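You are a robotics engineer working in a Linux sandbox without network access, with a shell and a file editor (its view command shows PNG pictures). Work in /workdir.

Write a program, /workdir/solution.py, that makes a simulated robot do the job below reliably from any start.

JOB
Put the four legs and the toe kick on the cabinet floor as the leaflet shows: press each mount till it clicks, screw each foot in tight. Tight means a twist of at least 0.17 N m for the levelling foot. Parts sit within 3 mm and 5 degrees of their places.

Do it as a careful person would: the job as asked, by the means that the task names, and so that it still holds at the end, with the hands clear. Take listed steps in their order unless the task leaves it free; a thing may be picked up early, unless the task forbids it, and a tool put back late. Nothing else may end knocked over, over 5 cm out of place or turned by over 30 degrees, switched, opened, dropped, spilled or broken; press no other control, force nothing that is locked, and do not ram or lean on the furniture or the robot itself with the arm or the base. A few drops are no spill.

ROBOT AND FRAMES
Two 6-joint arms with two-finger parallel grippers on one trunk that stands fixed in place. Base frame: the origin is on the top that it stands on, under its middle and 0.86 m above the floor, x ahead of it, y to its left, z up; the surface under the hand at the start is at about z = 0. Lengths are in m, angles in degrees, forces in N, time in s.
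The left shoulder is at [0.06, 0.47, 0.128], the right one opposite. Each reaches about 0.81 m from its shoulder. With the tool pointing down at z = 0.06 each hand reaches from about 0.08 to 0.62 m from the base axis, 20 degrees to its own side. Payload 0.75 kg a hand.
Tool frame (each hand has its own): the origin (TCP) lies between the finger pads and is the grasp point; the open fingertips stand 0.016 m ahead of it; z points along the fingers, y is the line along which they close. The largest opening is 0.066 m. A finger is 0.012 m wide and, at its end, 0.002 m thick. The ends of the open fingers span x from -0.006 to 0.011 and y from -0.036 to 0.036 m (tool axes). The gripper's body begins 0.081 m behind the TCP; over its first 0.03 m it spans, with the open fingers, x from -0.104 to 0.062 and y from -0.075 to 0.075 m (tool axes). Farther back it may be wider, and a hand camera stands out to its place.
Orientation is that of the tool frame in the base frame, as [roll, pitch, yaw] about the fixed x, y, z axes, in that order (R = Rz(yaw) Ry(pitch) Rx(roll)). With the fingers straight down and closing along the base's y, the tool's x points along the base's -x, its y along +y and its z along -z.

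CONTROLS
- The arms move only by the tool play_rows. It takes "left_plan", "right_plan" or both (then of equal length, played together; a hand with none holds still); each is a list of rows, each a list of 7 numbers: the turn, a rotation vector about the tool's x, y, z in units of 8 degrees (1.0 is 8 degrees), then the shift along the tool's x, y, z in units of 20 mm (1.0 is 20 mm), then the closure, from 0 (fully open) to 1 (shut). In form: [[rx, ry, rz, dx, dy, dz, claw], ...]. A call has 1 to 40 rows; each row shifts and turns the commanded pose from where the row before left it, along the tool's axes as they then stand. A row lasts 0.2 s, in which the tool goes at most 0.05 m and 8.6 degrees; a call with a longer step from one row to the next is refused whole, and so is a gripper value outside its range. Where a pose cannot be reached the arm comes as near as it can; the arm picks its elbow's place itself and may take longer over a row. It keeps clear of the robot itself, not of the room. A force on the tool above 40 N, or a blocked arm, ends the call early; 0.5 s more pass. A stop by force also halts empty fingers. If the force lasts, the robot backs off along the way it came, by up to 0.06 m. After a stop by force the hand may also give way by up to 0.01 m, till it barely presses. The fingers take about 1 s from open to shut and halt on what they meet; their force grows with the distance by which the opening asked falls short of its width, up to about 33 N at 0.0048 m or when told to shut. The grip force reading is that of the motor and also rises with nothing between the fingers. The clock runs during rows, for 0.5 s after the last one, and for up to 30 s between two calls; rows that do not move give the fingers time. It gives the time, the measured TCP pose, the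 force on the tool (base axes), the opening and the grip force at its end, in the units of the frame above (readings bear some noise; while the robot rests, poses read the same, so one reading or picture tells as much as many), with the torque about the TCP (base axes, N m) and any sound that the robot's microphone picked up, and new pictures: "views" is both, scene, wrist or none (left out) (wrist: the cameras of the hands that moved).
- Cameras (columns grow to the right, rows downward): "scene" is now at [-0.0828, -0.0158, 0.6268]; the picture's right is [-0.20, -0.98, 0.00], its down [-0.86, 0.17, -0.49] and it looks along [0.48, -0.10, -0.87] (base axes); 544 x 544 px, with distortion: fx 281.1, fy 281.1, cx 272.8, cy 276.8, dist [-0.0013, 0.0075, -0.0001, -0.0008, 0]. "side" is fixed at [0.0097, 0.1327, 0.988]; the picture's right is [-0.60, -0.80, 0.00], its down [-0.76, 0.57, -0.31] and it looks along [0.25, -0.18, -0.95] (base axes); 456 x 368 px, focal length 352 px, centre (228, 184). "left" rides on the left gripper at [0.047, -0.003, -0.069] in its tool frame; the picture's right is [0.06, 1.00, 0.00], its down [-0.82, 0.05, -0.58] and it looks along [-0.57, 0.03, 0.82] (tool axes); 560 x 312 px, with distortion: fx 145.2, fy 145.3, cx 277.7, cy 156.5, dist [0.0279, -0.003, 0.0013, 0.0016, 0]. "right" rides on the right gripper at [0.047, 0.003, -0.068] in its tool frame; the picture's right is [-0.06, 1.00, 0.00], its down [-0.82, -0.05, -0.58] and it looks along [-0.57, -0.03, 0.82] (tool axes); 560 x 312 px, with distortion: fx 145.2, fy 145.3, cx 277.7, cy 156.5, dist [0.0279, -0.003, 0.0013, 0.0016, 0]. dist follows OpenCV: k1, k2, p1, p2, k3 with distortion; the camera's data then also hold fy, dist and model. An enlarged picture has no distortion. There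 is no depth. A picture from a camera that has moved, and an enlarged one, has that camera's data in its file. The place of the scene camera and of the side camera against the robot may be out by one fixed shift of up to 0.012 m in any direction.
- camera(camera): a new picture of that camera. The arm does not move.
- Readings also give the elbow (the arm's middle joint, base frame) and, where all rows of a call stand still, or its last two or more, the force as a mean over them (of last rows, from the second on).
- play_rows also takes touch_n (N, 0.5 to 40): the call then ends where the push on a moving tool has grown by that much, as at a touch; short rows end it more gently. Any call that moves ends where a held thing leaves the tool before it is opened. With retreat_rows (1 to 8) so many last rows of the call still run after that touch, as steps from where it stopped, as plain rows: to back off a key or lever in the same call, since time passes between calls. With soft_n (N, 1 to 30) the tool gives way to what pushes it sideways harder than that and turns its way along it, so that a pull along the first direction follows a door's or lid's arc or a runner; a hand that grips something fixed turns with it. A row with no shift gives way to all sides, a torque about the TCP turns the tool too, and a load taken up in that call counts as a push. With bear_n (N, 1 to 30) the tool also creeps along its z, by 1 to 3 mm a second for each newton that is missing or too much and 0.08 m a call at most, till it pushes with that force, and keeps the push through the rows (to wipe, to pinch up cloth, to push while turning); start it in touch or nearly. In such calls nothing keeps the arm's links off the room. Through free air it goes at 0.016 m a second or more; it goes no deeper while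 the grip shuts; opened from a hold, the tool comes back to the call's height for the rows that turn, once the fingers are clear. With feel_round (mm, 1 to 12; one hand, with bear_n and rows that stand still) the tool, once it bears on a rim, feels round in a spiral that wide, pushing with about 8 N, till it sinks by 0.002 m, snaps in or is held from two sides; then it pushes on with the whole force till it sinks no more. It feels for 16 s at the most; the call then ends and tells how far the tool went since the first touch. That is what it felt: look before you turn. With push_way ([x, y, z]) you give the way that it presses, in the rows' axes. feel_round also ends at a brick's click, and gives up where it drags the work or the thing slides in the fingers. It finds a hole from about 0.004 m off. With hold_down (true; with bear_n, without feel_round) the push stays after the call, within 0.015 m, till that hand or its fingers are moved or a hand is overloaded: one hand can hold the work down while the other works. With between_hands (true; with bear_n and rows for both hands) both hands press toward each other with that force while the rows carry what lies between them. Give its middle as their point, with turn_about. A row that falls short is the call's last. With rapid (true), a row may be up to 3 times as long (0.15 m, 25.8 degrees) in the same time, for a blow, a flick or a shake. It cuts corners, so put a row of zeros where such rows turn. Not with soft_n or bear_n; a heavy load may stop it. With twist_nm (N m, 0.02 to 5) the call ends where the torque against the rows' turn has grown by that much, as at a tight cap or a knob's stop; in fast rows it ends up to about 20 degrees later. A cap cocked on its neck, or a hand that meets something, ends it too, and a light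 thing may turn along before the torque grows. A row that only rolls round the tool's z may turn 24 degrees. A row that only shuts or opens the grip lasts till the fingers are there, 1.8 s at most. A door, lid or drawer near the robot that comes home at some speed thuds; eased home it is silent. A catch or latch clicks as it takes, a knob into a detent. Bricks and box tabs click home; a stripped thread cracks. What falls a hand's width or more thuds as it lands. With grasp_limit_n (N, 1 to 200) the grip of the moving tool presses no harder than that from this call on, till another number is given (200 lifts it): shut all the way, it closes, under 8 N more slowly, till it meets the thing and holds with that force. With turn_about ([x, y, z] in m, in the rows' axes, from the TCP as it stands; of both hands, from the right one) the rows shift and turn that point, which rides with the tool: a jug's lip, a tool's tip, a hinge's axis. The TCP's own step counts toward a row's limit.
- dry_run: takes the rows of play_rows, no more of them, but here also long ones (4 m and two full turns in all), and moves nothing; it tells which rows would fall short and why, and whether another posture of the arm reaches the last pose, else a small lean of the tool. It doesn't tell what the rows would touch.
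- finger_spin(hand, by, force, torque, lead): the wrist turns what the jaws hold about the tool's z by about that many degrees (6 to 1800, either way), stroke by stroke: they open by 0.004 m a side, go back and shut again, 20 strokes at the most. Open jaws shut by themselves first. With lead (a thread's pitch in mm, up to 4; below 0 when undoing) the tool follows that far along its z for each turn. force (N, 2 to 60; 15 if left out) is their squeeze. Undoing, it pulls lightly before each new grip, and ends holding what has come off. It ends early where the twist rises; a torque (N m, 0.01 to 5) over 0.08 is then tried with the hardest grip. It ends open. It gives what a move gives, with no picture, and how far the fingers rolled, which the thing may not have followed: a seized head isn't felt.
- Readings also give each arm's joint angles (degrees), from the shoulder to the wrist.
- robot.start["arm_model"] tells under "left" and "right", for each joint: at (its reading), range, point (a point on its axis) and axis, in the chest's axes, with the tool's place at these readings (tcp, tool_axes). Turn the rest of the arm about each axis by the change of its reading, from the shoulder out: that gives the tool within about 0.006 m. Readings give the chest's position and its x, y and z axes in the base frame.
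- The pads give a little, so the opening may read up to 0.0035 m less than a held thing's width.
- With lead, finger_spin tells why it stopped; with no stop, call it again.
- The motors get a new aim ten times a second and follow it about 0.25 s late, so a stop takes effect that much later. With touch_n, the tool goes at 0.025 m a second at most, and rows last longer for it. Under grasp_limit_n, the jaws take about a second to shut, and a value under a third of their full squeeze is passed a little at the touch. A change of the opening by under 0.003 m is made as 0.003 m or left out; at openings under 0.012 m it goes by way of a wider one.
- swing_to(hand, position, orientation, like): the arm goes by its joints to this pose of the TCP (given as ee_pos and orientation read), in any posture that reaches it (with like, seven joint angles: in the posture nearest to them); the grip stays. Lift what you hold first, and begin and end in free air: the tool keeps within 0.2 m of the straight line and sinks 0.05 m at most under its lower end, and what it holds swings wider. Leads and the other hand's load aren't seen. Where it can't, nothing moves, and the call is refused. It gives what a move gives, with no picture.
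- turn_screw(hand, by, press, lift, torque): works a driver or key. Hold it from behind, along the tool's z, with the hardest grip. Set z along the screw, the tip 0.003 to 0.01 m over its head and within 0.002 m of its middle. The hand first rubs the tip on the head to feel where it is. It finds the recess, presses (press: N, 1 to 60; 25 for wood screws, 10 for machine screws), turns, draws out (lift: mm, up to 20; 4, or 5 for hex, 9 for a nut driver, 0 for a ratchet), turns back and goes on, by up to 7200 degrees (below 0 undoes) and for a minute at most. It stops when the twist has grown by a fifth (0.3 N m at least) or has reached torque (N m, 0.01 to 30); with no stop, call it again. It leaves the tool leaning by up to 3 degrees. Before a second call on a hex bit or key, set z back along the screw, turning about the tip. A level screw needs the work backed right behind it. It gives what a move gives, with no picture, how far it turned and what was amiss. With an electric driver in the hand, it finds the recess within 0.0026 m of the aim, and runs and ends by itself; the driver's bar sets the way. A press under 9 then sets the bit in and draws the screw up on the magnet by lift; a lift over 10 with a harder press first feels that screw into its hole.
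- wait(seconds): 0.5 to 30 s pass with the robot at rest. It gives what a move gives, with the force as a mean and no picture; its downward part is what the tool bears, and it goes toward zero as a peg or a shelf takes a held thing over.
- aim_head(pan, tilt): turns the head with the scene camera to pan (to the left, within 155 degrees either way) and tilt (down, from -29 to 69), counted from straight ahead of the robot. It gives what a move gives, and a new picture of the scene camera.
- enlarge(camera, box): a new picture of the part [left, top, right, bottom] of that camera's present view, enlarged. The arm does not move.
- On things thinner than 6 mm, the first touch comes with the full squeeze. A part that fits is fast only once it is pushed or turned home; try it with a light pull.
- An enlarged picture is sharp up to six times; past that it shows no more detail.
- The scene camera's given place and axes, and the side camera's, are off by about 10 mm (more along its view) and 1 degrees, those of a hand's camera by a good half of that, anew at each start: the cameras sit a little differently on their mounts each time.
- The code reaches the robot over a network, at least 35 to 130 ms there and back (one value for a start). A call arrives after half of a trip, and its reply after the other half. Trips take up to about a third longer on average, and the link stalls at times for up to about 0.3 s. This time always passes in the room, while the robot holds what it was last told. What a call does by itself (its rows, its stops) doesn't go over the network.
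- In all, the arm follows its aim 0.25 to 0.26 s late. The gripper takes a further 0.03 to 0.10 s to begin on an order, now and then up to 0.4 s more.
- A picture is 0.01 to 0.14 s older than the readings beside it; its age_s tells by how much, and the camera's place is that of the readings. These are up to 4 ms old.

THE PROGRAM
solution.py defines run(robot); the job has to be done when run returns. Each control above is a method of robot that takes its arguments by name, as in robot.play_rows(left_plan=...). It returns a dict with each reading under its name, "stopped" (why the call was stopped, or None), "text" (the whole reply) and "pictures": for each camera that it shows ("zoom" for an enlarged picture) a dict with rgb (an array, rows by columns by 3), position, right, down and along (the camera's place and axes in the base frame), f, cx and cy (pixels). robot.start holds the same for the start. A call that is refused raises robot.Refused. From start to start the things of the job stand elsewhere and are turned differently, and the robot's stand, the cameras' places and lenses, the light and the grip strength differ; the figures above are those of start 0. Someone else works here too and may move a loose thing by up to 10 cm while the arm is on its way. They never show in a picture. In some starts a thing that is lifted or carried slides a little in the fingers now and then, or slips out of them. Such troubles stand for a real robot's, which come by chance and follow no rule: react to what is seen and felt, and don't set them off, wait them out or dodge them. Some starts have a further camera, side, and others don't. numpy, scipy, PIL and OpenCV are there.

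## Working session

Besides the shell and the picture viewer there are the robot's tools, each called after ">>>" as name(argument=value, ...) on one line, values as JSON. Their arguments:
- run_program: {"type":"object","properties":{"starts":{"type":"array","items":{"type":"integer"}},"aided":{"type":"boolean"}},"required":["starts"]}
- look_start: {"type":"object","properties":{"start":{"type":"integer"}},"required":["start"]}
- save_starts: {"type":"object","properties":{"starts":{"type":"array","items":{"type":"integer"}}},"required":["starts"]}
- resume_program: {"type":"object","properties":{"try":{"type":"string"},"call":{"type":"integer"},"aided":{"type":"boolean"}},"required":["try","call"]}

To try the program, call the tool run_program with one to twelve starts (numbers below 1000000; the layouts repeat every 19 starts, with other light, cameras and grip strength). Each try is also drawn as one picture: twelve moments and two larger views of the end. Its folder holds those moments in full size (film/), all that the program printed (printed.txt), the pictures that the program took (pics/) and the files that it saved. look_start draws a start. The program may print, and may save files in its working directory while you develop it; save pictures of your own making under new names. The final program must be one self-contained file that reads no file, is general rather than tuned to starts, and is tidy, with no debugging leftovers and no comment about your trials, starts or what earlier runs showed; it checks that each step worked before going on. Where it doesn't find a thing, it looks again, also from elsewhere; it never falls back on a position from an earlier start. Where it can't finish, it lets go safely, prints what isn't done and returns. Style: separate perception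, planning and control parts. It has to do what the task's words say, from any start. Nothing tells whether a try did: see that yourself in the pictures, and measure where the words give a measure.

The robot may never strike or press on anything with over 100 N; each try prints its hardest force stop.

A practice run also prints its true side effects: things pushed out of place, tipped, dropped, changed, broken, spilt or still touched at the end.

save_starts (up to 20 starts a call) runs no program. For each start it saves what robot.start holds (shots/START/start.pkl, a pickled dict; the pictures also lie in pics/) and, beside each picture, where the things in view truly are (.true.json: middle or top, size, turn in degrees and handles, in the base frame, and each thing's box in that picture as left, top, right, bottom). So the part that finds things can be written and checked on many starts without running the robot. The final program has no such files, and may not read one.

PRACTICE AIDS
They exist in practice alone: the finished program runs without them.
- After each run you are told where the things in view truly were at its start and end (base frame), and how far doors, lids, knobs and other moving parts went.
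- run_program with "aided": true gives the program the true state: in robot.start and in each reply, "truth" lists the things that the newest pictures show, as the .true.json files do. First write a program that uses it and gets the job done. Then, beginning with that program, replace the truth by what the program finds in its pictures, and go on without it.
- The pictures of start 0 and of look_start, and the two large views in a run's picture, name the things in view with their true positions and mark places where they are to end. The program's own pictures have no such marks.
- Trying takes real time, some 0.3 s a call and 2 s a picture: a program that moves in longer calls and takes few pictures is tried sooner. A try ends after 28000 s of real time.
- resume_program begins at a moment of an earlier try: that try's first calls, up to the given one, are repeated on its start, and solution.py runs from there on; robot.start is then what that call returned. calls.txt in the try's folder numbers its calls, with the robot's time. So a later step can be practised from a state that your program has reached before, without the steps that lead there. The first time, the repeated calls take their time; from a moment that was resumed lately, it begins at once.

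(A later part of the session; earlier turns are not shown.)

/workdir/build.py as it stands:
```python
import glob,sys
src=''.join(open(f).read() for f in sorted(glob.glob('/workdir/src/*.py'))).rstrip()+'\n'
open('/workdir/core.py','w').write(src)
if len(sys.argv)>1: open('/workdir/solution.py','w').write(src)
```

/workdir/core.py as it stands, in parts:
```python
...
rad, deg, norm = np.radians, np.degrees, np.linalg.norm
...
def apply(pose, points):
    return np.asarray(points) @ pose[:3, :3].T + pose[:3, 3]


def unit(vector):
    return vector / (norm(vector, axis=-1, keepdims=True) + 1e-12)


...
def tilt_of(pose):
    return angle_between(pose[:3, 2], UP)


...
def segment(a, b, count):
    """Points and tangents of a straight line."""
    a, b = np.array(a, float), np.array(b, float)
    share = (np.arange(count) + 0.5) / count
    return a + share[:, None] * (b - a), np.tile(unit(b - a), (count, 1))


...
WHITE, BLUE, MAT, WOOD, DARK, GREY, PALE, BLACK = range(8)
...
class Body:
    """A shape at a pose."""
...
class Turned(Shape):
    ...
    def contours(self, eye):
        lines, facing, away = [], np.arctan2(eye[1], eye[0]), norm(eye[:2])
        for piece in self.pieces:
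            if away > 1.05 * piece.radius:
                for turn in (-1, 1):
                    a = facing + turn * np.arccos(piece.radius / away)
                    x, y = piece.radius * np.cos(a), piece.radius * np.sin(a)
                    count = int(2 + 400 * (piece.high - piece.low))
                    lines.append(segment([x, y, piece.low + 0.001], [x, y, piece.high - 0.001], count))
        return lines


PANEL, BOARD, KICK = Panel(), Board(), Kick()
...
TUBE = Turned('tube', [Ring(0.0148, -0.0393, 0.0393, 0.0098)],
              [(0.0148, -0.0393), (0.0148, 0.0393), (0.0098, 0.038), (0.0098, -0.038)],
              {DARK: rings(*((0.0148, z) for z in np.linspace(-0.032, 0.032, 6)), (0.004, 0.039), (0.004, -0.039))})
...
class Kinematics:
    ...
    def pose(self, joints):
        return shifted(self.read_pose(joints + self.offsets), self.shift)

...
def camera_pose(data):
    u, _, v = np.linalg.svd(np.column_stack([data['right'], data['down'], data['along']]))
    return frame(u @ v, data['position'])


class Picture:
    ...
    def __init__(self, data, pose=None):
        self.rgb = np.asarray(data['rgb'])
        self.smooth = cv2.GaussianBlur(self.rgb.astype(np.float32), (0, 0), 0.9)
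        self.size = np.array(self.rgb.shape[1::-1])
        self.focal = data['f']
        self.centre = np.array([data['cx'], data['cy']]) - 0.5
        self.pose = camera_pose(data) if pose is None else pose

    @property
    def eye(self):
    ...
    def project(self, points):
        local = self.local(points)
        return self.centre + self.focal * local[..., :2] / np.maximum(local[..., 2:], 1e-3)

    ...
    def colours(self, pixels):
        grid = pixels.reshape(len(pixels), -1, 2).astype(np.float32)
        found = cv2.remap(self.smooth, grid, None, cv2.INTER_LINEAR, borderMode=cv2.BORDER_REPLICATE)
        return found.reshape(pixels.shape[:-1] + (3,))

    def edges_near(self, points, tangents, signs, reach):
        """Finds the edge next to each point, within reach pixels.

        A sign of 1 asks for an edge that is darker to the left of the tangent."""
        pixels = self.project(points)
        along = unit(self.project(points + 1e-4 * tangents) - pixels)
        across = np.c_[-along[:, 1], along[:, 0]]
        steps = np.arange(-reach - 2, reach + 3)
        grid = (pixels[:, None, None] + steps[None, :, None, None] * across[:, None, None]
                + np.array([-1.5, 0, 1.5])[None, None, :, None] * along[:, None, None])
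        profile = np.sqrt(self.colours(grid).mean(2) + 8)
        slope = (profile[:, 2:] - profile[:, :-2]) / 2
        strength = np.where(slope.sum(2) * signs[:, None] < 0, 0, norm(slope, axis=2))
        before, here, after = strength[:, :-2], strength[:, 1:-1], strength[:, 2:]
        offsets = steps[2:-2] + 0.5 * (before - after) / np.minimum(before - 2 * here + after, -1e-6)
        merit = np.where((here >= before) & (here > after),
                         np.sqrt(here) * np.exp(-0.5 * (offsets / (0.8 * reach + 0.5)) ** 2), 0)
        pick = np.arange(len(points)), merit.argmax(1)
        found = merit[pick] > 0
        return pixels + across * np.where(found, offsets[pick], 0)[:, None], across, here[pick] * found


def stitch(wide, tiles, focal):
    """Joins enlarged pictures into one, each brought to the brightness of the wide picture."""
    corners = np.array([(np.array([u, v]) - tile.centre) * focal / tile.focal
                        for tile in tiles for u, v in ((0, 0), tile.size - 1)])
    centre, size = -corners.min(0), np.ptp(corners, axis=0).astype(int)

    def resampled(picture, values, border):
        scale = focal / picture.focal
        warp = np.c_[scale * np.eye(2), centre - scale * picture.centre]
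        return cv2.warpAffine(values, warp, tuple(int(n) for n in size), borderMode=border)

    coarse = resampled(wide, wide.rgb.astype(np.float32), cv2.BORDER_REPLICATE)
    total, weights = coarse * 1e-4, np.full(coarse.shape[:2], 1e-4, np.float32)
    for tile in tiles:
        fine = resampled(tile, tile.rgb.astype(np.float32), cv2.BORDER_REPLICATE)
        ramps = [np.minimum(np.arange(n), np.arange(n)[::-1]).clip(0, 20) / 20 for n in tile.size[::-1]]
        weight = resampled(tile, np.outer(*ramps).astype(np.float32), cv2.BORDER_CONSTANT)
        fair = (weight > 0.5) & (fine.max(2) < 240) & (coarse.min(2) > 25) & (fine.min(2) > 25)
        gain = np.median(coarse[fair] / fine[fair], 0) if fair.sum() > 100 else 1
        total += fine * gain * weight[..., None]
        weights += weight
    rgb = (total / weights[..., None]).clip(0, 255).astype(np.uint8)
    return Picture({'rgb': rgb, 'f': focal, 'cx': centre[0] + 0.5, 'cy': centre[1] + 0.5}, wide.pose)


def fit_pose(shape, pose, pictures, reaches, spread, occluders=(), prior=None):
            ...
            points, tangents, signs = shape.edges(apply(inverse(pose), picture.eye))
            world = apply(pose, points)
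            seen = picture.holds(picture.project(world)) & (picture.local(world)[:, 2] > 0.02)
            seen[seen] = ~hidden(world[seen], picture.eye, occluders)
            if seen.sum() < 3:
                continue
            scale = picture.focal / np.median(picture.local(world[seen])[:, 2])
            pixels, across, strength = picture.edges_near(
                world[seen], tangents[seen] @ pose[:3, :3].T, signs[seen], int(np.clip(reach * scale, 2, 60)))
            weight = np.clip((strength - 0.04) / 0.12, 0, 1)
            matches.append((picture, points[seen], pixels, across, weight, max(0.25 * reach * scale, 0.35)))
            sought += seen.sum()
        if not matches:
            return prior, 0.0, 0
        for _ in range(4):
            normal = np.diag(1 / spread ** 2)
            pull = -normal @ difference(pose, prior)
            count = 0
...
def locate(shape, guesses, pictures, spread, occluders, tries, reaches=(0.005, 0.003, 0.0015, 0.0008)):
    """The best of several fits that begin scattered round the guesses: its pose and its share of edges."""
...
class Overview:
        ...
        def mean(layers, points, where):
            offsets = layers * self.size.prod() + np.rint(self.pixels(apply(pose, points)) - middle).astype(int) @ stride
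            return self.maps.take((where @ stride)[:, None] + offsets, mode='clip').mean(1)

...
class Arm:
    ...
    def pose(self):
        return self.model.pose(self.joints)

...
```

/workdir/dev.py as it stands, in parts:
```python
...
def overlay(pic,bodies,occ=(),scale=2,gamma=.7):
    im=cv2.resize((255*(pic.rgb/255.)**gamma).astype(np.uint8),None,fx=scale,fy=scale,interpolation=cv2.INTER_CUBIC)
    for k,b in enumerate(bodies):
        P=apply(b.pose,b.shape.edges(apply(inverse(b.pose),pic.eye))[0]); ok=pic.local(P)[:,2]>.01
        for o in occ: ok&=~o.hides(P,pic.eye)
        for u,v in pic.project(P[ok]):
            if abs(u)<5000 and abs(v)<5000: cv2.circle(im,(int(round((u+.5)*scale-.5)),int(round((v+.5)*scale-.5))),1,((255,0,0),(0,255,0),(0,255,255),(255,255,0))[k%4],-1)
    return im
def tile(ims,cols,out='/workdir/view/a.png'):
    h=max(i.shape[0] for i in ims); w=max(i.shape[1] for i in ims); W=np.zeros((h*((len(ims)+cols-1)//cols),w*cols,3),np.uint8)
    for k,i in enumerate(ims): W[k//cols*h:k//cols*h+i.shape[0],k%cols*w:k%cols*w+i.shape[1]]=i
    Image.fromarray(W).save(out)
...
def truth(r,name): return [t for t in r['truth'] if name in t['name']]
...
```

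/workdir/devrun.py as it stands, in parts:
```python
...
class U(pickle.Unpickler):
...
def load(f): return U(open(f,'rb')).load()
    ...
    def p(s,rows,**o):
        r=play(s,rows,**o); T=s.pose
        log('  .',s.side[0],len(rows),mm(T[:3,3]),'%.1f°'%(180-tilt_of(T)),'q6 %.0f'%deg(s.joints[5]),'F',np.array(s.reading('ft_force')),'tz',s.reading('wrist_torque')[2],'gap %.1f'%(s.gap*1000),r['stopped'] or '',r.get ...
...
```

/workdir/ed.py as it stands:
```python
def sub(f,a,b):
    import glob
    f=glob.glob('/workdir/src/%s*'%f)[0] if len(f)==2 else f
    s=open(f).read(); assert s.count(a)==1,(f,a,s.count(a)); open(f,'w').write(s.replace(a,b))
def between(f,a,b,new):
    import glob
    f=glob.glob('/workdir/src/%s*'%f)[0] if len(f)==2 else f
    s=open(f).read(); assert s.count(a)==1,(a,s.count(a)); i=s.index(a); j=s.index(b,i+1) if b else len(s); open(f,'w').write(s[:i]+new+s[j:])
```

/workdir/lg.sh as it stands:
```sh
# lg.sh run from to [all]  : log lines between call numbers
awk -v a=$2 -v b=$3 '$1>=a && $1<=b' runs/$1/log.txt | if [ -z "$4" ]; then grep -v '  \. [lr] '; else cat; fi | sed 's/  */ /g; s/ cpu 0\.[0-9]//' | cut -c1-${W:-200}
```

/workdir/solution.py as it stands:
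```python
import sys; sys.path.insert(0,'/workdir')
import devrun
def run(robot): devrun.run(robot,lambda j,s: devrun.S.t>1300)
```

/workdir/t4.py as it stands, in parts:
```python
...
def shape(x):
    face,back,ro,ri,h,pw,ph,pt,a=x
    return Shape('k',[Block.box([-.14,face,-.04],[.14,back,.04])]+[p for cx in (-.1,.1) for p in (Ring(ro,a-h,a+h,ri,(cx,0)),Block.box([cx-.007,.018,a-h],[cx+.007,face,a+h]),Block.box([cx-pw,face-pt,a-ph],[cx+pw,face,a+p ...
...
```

```bash
cd /workdir && cat > t13.py <<'EOF'
# refit saved locate calls, compare with truth.  usage: t13.py run[:maxcall] ...
from devrun import *
import core,sys
rows=[]
for arg in sys.argv[1:]:
    run,_,mx=arg.partition(':'); R=[]
    for f in sorted(glob.glob('runs/%s/ov/*.pkl'%run)):
        n=int(f.split('/')[-1][:4])
        if 'survey' in f or n<55 or n>int(mx or 9999): continue
        D=load(f); sh=D['shape']
        if sh is KICK: continue
        t0=time.process_time(); pose,share=core.locate(sh,D['guesses'],D['pictures'],D['spread'],D['occluders'],D['tries'],*D['more']); dt=time.process_time()-t0
        c=apply(pose,[0,0,-.009] if sh is PANEL else [0,0,0]); L=[t for t in D['truth'] if sh.name in t['name']]
        if not L: continue
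        t=min(L,key=lambda t:norm(c-t['centre'])); ft=lambda a:min(a,180-a) if sh is TUBE else a
        R.append((n,sh.name,share,D['share'],c,np.array(t['centre']),ft(tilt_of(pose))-ft(t['tilt']),dt))
    A=np.array([np.r_[r[5][:2],1] for r in R]); E=np.array([r[4][:2]-r[5][:2] for r in R]); w=np.ones(len(R))
    for _ in range(10):
        X=np.linalg.lstsq(A*w[:,None],E*w[:,None],rcond=None)[0]; res=E-A@X; w=1/(1+(norm(res,axis=1)/.002)**2)
    for r,e in zip(R,res):
        e=np.r_[e,r[4][2]-r[5][2]]*1000; bad=norm(e[:2])>3 or abs(e[2])>2.6 or abs(r[6])>3.5; rows.append((r[1],bad,r[2],norm(e[:2]),abs(e[2]),r[7]))
        if bad or r[2]<.5: print(run[4:],r[0],r[1],'sh %.2f (was %.2f)'%r[2:4],e,'dtilt %.1f'%r[6],'BAD'*bad)
for name in('panel','mount','tube','foot'):
    G=np.array([r[2:] for r in rows if r[0]==name and not r[1]])
    if len(G): print(name,len(G),'share pct',np.percentile(G[:,0],[0,10,50,90])*100,'xy',np.percentile(G[:,1],[50,90]),'z',np.percentile(G[:,2],[50,90]),'cpu %.2f'%G[:,3].mean())
EOF
export OMP_NUM_THREADS=1; python t13.py 028_start0:572 028_start11:562
python - <<'EOF'
from ed import *
sub('40','''        self.pose = camera_pose(data) if pose is None else pose
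''','''        self.pose = camera_pose(data) if pose is None else pose
        self.grain = max(0.3, 0.55 * np.percentile(norm(self.smooth[::4, 2::4][:, :-1] - self.smooth[::4, ::4][:, :(self.size[0] + 1) // 4 - 1], axis=2), 35))
''')
between('40','    def edges_near','def stitch','''    def edges_near(self, points, tangents, signs, reach, length):
        """Finds the edge next to each point, within reach pixels, and how far it stands out of the grain.

        A sign of 1 asks for an edge that is darker to the left of the tangent."""
        pixels = self.project(points)
        along = unit(self.project(points + 1e-4 * tangents) - pixels)
        across = np.c_[-along[:, 1], along[:, 0]]
        steps, spans = np.arange(-reach - 2, reach + 3), np.linspace(-length, length, 3 if length < 2 else 5)
        profile = self.colours(pixels[:, None, None] + steps[None, :, None, None] * across[:, None, None]
                               + spans[None, None, :, None] * along[:, None, None]).mean(2)
        slope = (profile[:, 2:] - profile[:, :-2]) / 2
        strength = np.where(slope.sum(2) * signs[:, None] < 0, 0, norm(slope, axis=2))
        contrast = strength / np.sqrt(profile[:, 1:-1].mean(2) + 8)
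        before, here, after = contrast[:, :-2], contrast[:, 1:-1], contrast[:, 2:]
        offsets = steps[2:-2] + 0.5 * (before - after) / np.minimum(before - 2 * here + after, -1e-6)
        merit = np.where((here >= before) & (here > after),
                         np.sqrt(here) * np.exp(-0.5 * (offsets / (0.8 * reach + 0.5)) ** 2), 0)
        rows, best = np.arange(len(points)), merit.argmax(1)
        found = merit[rows, best] > 0
        return (pixels + across * np.where(found, offsets[rows, best], 0)[:, None], across,
                strength[rows, best + 1] * found / self.grain)


''')
sub('40','''                world[seen], tangents[seen] @ pose[:3, :3].T, signs[seen], int(np.clip(reach * scale, 2, 60)))
            weight = np.clip((strength - 0.04) / 0.12, 0, 1)''','''                world[seen], tangents[seen] @ pose[:3, :3].T, signs[seen], int(np.clip(reach * scale, 2, 60)),
                np.clip(0.0012 * scale, 1.5, 4))
            weight = np.clip((strength - 1.6) / 3, 0, 1)''')
sub('20','''lines.append(segment([x, y, piece.low + 0.001], [x, y, piece.high - 0.001], count))''','''lines.append((*segment([x, y, piece.low + 0.001], [x, y, piece.high - 0.001], count),
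                                  turn * (DARK in self.skin)))''')
sub('40',"self.grain = max(0.3, 0.55 * np.percentile(norm(self.smooth[::4, 2::4][:, :-1] - self.smooth[::4, ::4][:, :(self.size[0] + 1) // 4 - 1], axis=2), 35))","self.grain = max(0.3, 0.55 * np.percentile(norm(np.diff(self.smooth[::4, ::2], axis=1), axis=2), 35))")
EOF
python build.py; echo; python t13.py 028_start0:572 028_start11:562
```

```text
Traceback (most recent call last):
  File "/workdir/t13.py", line 22, in <module>
    if bad or r[2]<.5: print(run[4:],r[0],r[1],'sh %.2f (was %.2f)'%r[2:4],e,'dtilt %.1f'%r[6],'BAD'*bad)
                                                                                               ~~~~~^~~~
TypeError: can't multiply sequence by non-int of type 'numpy.bool'
Traceback (most recent call last):
  File "/workdir/t13.py", line 22, in <module>
    if bad or r[2]<.5: print(run[4:],r[0],r[1],'sh %.2f (was %.2f)'%r[2:4],e,'dtilt %.1f'%r[6],'BAD'*bad)
                                                                                               ~~~~~^~~~
TypeError: can't multiply sequence by non-int of type 'numpy.bool'
```

```bash
cd /workdir && export OMP_NUM_THREADS=1; sed -i "s/'BAD'\*bad/'BAD'*int(bad)/" t13.py; python t13.py 028_start0:572 028_start11:562
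```

```text
start0 165 mount sh 0.71 (was 0.71) [-1.7 -0.3 -1.3] dtilt 4.1 BAD
start0 218 tube sh 0.56 (was 0.71) [-2.6 -3.4  1.2] dtilt 7.8 BAD
start0 239 tube sh 0.68 (was 0.84) [ 0.2  1.4 -3.1] dtilt 1.4 BAD
start0 289 tube sh 0.37 (was 0.62) [-18.5  16.2  34.4] dtilt -60.3 BAD
start0 351 tube sh 0.55 (was 0.77) [-0.7  3.4  1.5] dtilt 3.1 BAD
start0 450 tube sh 0.74 (was 0.75) [-2.   2.4  1.8] dtilt -0.1 BAD
start0 478 tube sh 0.72 (was 0.80) [-2.1  2.3  2. ] dtilt -0.4 BAD
start0 493 tube sh 0.73 (was 0.80) [-1.9  2.5  2.1] dtilt -0.2 BAD
start0 520 tube sh 0.84 (was 0.80) [ 0.6 -0.2  3.1] dtilt -1.8 BAD
start0 557 tube sh 0.51 (was 0.63) [ 5.1 -5.  -0.4] dtilt 10.9 BAD
start0 562 tube sh 0.47 (was 0.49) [ 0.8 -0.8 -8.3] dtilt 2.2 BAD
start11 223 tube sh 0.69 (was 0.87) [ 2.4 -2.5 -5.1] dtilt 1.4 BAD
start11 263 tube sh 0.61 (was 0.73) [ 3.4 -3.9  0.7] dtilt 6.6 BAD
start11 270 tube sh 0.60 (was 0.69) [ 1.4 -1.9 -3. ] dtilt 0.9 BAD
start11 300 tube sh 0.52 (was 0.90) [-2.8  2.5  2.2] dtilt 3.2 BAD
start11 308 tube sh 0.76 (was 0.91) [6.7 7.4 0. ] dtilt 12.6 BAD
start11 357 tube sh 0.68 (was 0.70) [-0.3 -2.3  0.4] dtilt 5.6 BAD
start11 424 tube sh 0.00 (was 0.00) [-0.3 -0.2  1. ] dtilt 1.0 
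start11 425 tube sh 0.00 (was 0.00) [-0.7 -0.3  0.1] dtilt 0.8 
start11 442 tube sh 0.00 (was 0.00) [ 0.5 -1.3  0.5] dtilt 0.7 
start11 495 tube sh 0.62 (was 0.67) [ 5.8  2.2 -3.7] dtilt 0.6 BAD
panel 45 share pct [ 79.9  85.1  98.5 100. ] xy [0.5 1.4] z [0.4 1. ] cpu 0.04
mount 47 share pct [73.6 85.5 92.2 96.2] xy [0.5 1.1] z [0.5 1.1] cpu 0.03
tube 37 share pct [ 0.  55.2 68.4 76.1] xy [1.3 2.3] z [0.7 2.1] cpu 0.14
foot 10 share pct [67.7 73.  75.6 79.3] xy [0.5 0.9] z [0.3 1. ] cpu 0.08
```

```bash
cd /workdir && export OMP_NUM_THREADS=1; cat > v4.py <<'EOF'
# v4.py run/NNNN_name ... : refit and show crop
from devrun import *
from dev import tile
import core
ims=[]
for a in sys.argv[1:]:
    r,n=a.split('/'); D=load(glob.glob('runs/%s/ov/%04d_*.pkl'%(r,int(n)))[0]); sh=D['shape']; p=D['pictures'][0]
    pose,share=core.locate(sh,D['guesses'],D['pictures'],D['spread'],D['occluders'],D['tries'],*D['more'])
    im=overlay(p,[Body(sh,pose),Body(sh,D['guesses'][0])][:int(os.environ.get('N',1))],D['occluders'],2,.55)
    if sh not in(PANEL,KICK): u=int(np.clip(2*p.project(pose[:3,3])[0]-240,0,640)); im=im[:,u:u+480].copy()
    cv2.putText(im,'%s %.2f'%(a,share),(5,15),0,.5,(255,255,0)); ims.append(im)
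tile(ims,3 if ims[0].shape[1]<500 else 1)
EOF
python v4.py 028_start0/218 028_start11/223 028_start11/308 028_start11/495 028_start11/300 028_start0/450
```

```text
(no output)
```

View /workdir/view/a.png

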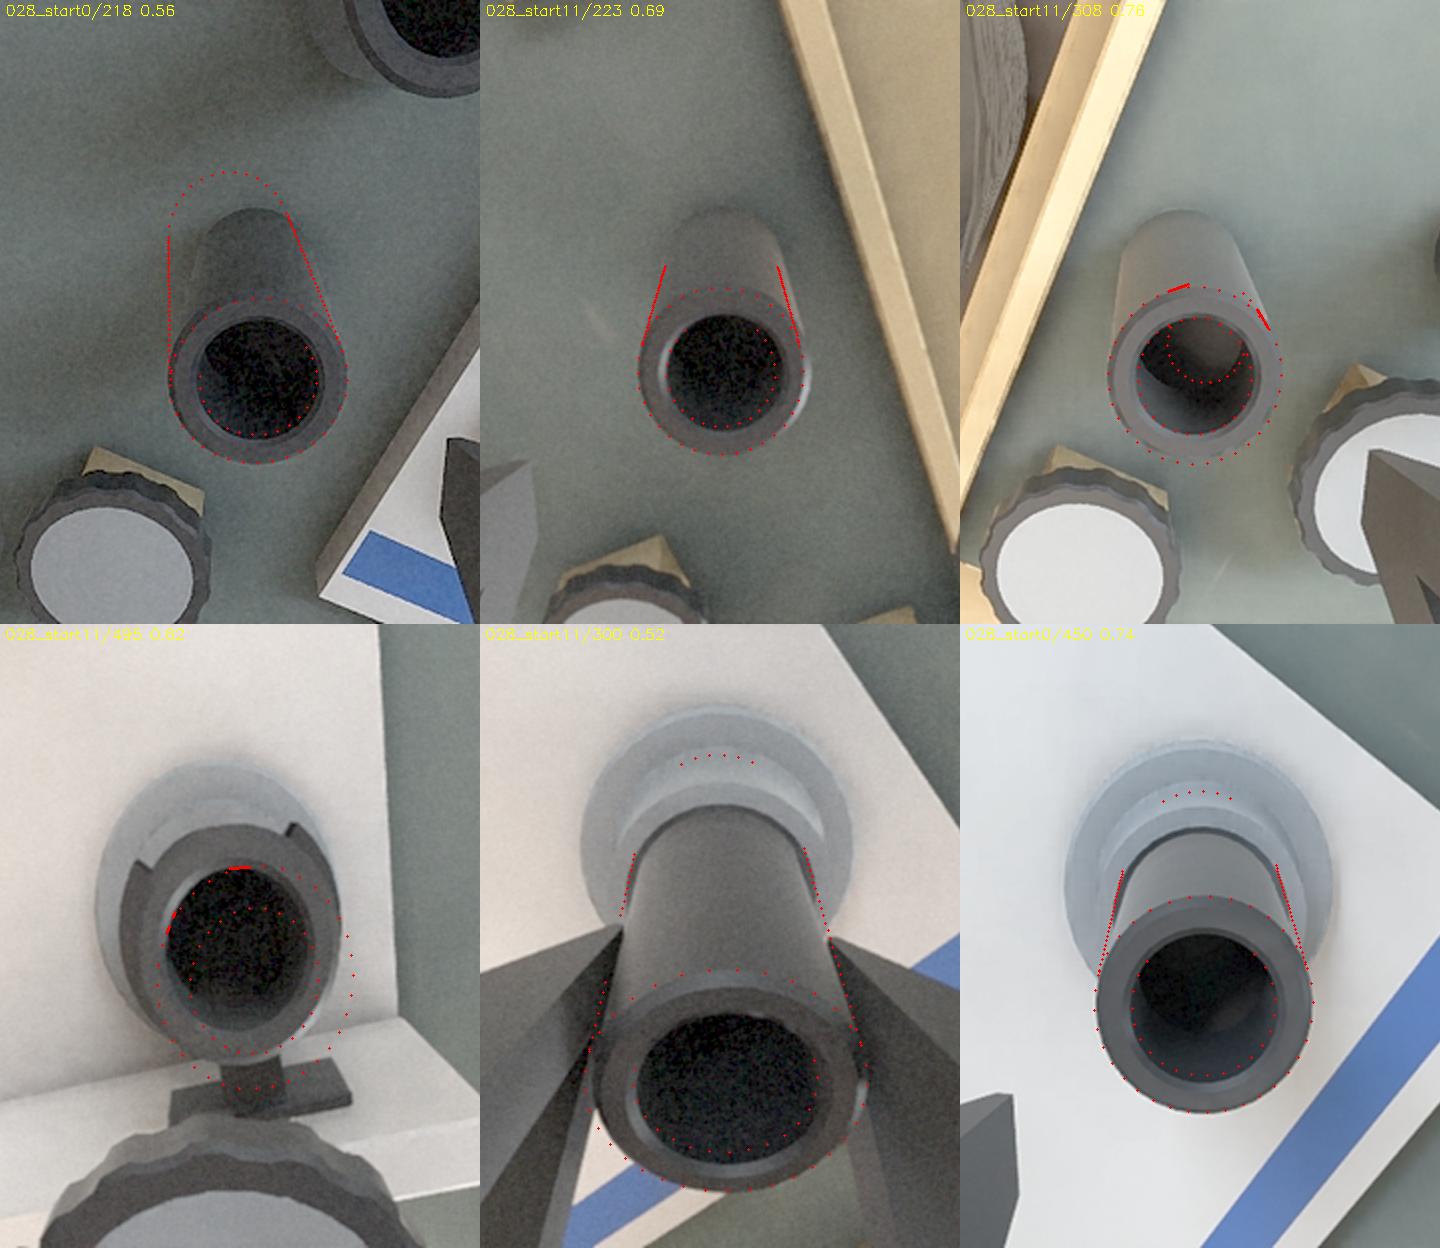

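```bash
cd /workdir && W=150 sh lg.sh 028_start0 369 436 all | grep -v -E 'relax|grip|withdraw|approach|plan' | sed 's/ yaw.*err/ err/; s/ tz.*gap/ gap/; s/q6 -*[0-9]* //' | head -90
```

```text
 369 437.0 LOC tube share 0.79 at [356.7 97.1 109.1] tilt 1.7 d [-0.2 1. 1.6] 0.7° TRUE [359. 102. 109.] tilt 1 err [-2.3 -4.9 0.1]
 369 437.0 == STEP tube home 6 placed 6
 369 437.0 deliver left [tube0 tube1] 
 369 437.0 insert left Move(0.3 left [332.9 5.8 108.4]/0°/120 52 tube1) 
 370 439.8 . l 9 [299. -14.6 148.9] 0.9° F [-7.4 14.5 -4.7] gap 29.0 
 371 439.8 LOC tube share 0.70 at [299.4 -13.4 118.6] tilt 0.3 d [-0.1 -0. 0.1] 0.1° TRUE [301. -8. 119.] tilt 1 err [-1.6 -5.4 -0.4]
 372 439.8 LOC panel share 1.00 at [288.9 -93.5 32.1] tilt 0.0 d [ 0.2 -0.6 0.1] 0.0° TRUE [291. -89. 23.] tilt 0 err [-2.1 -4.5 0.1]
 373 439.8 LOC mount share 0.86 at [333.5 6.3 41. ] tilt 0.4 d [ 0.3 -0.4 -0.1] 0.9° TRUE [336. 11. 41.] tilt 0 err [-2.5 -4.7 0. ]
 374 441.6 . l 4 [330.8 4.6 141.1] 0.6° F [ 6.6 -15.2 2.8] gap 29.0 
 375 442.5 . l 2 [333. 5.2 136.5] 0.8° F [ 8.6 -15.6 2.8] gap 29.0 
 376 443.5 . l 2 [332.9 4.5 132.2] 0.5° F [ 9.2 -16.3 2.2] gap 29.0 
 377 444.4 . l 2 [333.6 5.1 132.1] 0.5° F [ 4.8 -8.7 -0.9] gap 29.0 
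 378 445.4 . l 2 [333.5 5.6 132.3] 0.5° F [ 4.4 -9.6 -0.9] gap 29.0 
 379 446.3 . l 2 [333.3 4.6 134.9] 0.3° F [-2.2 3.2 -4.4] gap 29.0 
 380 447.3 . l 2 [333.6 4.6 131.1] 0.3° F [ 6.8 -11.1 3.5] gap 29.0 
 381 448.2 . l 2 [332.6 5.9 131.2] 0.5° F [ 4.6 -9.5 0.1] gap 29.0 
 382 449.2 . l 2 [333.8 4.8 135.6] 0.4° F [-2.3 1.7 -4.5] gap 29.0 
 382 449.2 press [333.4 5.1 108.7]/0°/120 28 
 383 450.1 . l 2 [333.5 5.9 132.3] 0.4° F [ 7.1 -12.2 3.7] gap 29.0 
 384 451.1 . l 2 [333.5 6.2 129.6] 0.4° F [ 7.5 -12.7 2.1] gap 29.0 
 385 452.1 . l 2 [333.9 5.8 128.6] 0.4° F [ 7.5 -12.2 2.4] gap 29.0 
 386 453.0 . l 2 [333.9 5.6 127.8] 0.5° F [ 0.2 -1.1 0.1] gap 29.0 
 387 454.0 . l 2 [333.9 5.8 127.8] 0.6° F [-0.8 0.7 3.5] gap 29.0 
 388 454.9 . l 2 [333.8 6. 127.7] 0.7° F [ 5.8 -9.8 12.5] gap 29.0 
 389 455.9 . l 2 [333.7 6.1 127.6] 0.6° F [ 1. -2. 10.9] gap 29.0 
 390 456.8 . l 2 [333.2 6.5 123.7] 0.4° F [ 2.5 -3.7 13.5] gap 29.0 
 391 457.8 . l 2 [333.3 6.5 122.9] 0.5° F [ 6.3 -10.2 17.8] gap 29.0 
 392 458.7 . l 2 [333. 7.1 121.1] 0.3° F [ 1.7 -4.4 16.7] gap 29.0 
 393 459.7 . l 2 [333.1 6.9 119.8] 0.2° F [ 4.1 -6.6 19.9] gap 29.0 
 394 460.6 . l 2 [333.1 6.9 118.6] 0.2° F [ 3.8 -7.3 20.6] gap 29.0 
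 395 461.6 . l 2 [333.1 7.1 113.7] 0.3° F [ 6.2 -11.2 20.8] gap 29.0 
 396 462.5 . l 2 [333.1 7.1 113.5] 0.3° F [ 5.5 -8.8 25.9] gap 29.0 
 397 463.5 . l 2 [333. 7.1 113.6] 0.4° F [ 1.7 -3.9 -0.3] gap 29.0 
 398 463.5 LOC tube share 0.65 at [331.8 8.5 82.6] tilt 1.8 d [-1.3 0.6 -0.7] 1.6° TRUE [335. 13. 83.] tilt 3 err [-3.2 -4.5 -0.4]
 398 463.5 let_go left 0.0516 
 399 464.7 . l 2 [333. 7.1 113.6] 0.4° F [ 2.1 -2.2 -1.2] gap 29.0 
 400 465.9 . l 1 [331.8 7.3 113.9] 0.1° F [-1. 2.4 -1.5] gap 51.9 
 401 467.8 . l 7 [332.4 6.4 169. ] 0.4° F [-8.4 15. -4.5] gap 51.9 
 401 467.8 check_seat left tube1 
 402 467.8 LOC panel share 1.00 at [289.2 -93.3 32.4] tilt 0.0 d [0.3 0.2 0.4] 0.0° TRUE [291. -89. 23.] tilt 0 err [-1.8 -4.3 0.4]
 403 467.8 LOC tube share 0.82 at [332.1 9.3 83.8] tilt 1.0 d [-0. 0.5 1.1] 2.6° TRUE [335. 13. 83.] tilt 3 err [-2.9 -3.7 0.8]
 403 467.8 == STEP tube home 6 placed 7
 403 467.8 press_home tube1 
 404 469.8 . l 5 [330. 8.7 203.5] 0.2° F [-2. 2.1 0.2] gap 40.0 
 404 469.8 check_seat left tube1 
 405 469.8 LOC panel share 1.00 at [289.1 -93.3 32.6] tilt 0.0 d [-0.1 -0. 0.6] 0.0° TRUE [291. -89. 23.] tilt 0 err [-1.9 -4.3 0.6]
 406 469.8 LOC tube share 0.74 at [331.9 9.3 84.1] tilt 0.8 d [-0.1 0. 0.1] 0.2° TRUE [335. 13. 83.] tilt 3 err [-3.1 -3.7 1.1]
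 407 471.4 . l 1 [330.4 8.4 203. ] 0.2° F [-4.1 5.4 -2.5] gap 0.0 
 407 471.4 close_in left [332.3 7.3 143.4]/0°/120 0.02 
 408 473.0 . l 5 [332.5 8.5 159.6] 0.8° F [ 9.8 -16.5 4.2] gap 0.0 
 409 474.0 . l 2 [331.3 7.1 156.8] 0.3° F [ 9.9 -16.2 4.1] gap 0.0 
 410 474.9 . l 2 [332.1 7.1 150.5] 0.2° F [ 8. -15.7 3.3] gap 0.0 
 411 475.9 . l 2 [333.5 7.8 144.8] 0.4° F [ 8.6 -14.1 2.7] gap 0.0 
 412 476.8 . l 2 [332.7 9.4 142.6] 0.5° F [-2.3 4.3 -1.8] gap 0.0 
 413 477.8 . l 2 [333.7 7.2 144.6] 0.5° F [-4.5 8.6 -3.6] gap 0.0 
 414 478.7 . l 2 [333.3 7.7 144.6] 0.4° F [-2.7 5.2 -1.6] gap 0.0 
 415 479.7 . l 2 [332.6 7. 143.1] 0.5° F [ 4.5 -6.2 2.7] gap 0.0 
 415 479.7 press [332.3 7.3 113. ]/0°/120 34 
 416 480.6 . l 2 [330.9 6.9 141.6] 0.1° F [ 3.6 -5.8 2.9] gap 0.0 
 417 481.6 . l 2 [330.8 6.7 141.3] 0.0° F [ 3.2 -5.2 3.9] gap 0.0 
 418 482.6 . l 2 [330. 7.9 135.9] 0.6° F [-3.5 4.9 -0.1] gap 0.0 
 419 483.5 . l 2 [330.7 7. 132.6] 0.3° F [ 0.7 -1.2 2.4] gap 0.0 
 420 484.5 . l 2 [331.1 7.4 129.2] 0.4° F [ 1.6 -2.6 3.6] gap 0.0 
 421 485.4 . l 2 [331.4 6.8 127.8] 0.2° F [ 6. -7.6 10.4] gap 0.0 
 422 486.4 . l 2 [331.5 6.6 127.5] 0.2° F [ 5.9 -7.1 11. ] gap 0.0 
 423 487.3 . l 2 [331.6 6.6 126.3] 0.2° F [-4. 7.4 6.4] gap 0.0 
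 424 488.3 . l 2 [331.6 6.6 126.3] 0.2° F [ 1.3 -0.6 10.2] gap 0.0 
 425 489.2 . l 2 [331.6 6.5 126.1] 0.3° F [ 0.5 -1. 14.2] gap 0.0 
 426 490.2 . l 2 [331.6 6.6 126.1] 0.4° F [-1.7 4.5 15. ] gap 0.0 
 427 491.1 . l 2 [331.6 6.6 126. ] 0.4° F [ 0. 0. 19.8] gap 0.0 
 428 492.1 . l 2 [331.7 6.7 125.8] 0.5° F [ 7.5 -11.4 29.3] gap 0.0 
 429 493.1 . l 2 [331.7 6.9 125.4] 0.6° F [ 5.4 -7. 28.1] gap 0.0 
 430 494.2 . l 2 [331.9 6.7 125.2] 0.7° F [ 3.1 -5.4 2.7] gap 0.0 stopped in row 2 (left hand): the force on the tool passed its limit a
 431 495.1 . l 2 [331.9 6.7 125.2] 0.7° F [ 3.6 -5.3 2.9] gap 0.0 
 432 497.1 . l 7 [331.6 6.9 184.2] 0.6° F [-8.7 14.3 -5.3] gap 0.0 
 433 499.1 . l 1 [331.7 6.8 182. ] 0.6° F [ 3.8 -8.1 2.8] gap 40.0 
 433 499.1 check_seat left tube1 
 434 499.1 LOC panel share 1.00 at [288.9 -93.2 32.2] tilt 0.0 d [-0.2 0.1 0.2] 0.0° TRUE [291. -89. 23.] tilt 0 err [-2.1 -4.2 0.2]
 435 499.1 LOC tube share 0.81 at [331.7 9. 82.7] tilt 1.5 d [-0. -0.3 4.3] 1.1° TRUE [335. 12. 82.] tilt 2 err [-3.3 -3. 0.7]
 435 499.1 !! TROUBLE the tube does not go down
 435 499.1 back_off 
 436 500.3 . l 2 [332.2 6.4 180.3] 0.6° F [ 7.3 -11.9 4.5] gap 40.0 
```

```bash
cd /workdir; ls; wc -l src/*
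```

```text
__pycache__
a1.txt
a2.txt
all8.sh
build.py
cal1.py
cal1.txt
cal2.py
cal3.py
cal4.py
cal_0.pkl
cal_11.pkl
cal_4.pkl
core.py
dev.py
devrun.py
ed.py
footlog.py
lay
lg.sh
lib.py
locs.py
look1.py
look2.py
lst.py
mont.py
mos.pkl
pics
runs
servo.pkl
shots
solution.py
src
srv.py
srv2.py
srv3.py
st_cal11.pkl
st_f1.pkl
st_f2.pkl
st_h0.pkl
st_h1.pkl
st_k0.pkl
st_m1.pkl
st_m2.pkl
st_t1.pkl
start0
survey.py
t1.py
t10.py
t11.py
t12.py
t13.py
t2.py
t3.py
t4.py
t5.py
t6.py
t7.py
t8.py
t9.py
v1.py
v2.py
v3.py
v4.py
view
vis.py
  115 src/10_geometry.py
  296 src/20_shapes.py
   77 src/30_kinematics.py
  156 src/40_edges.py
  235 src/50_finding.py
  211 src/55_eyes.py
  322 src/60_planning.py
  195 src/70_arm.py
  344 src/80_job.py
 1951 total
```

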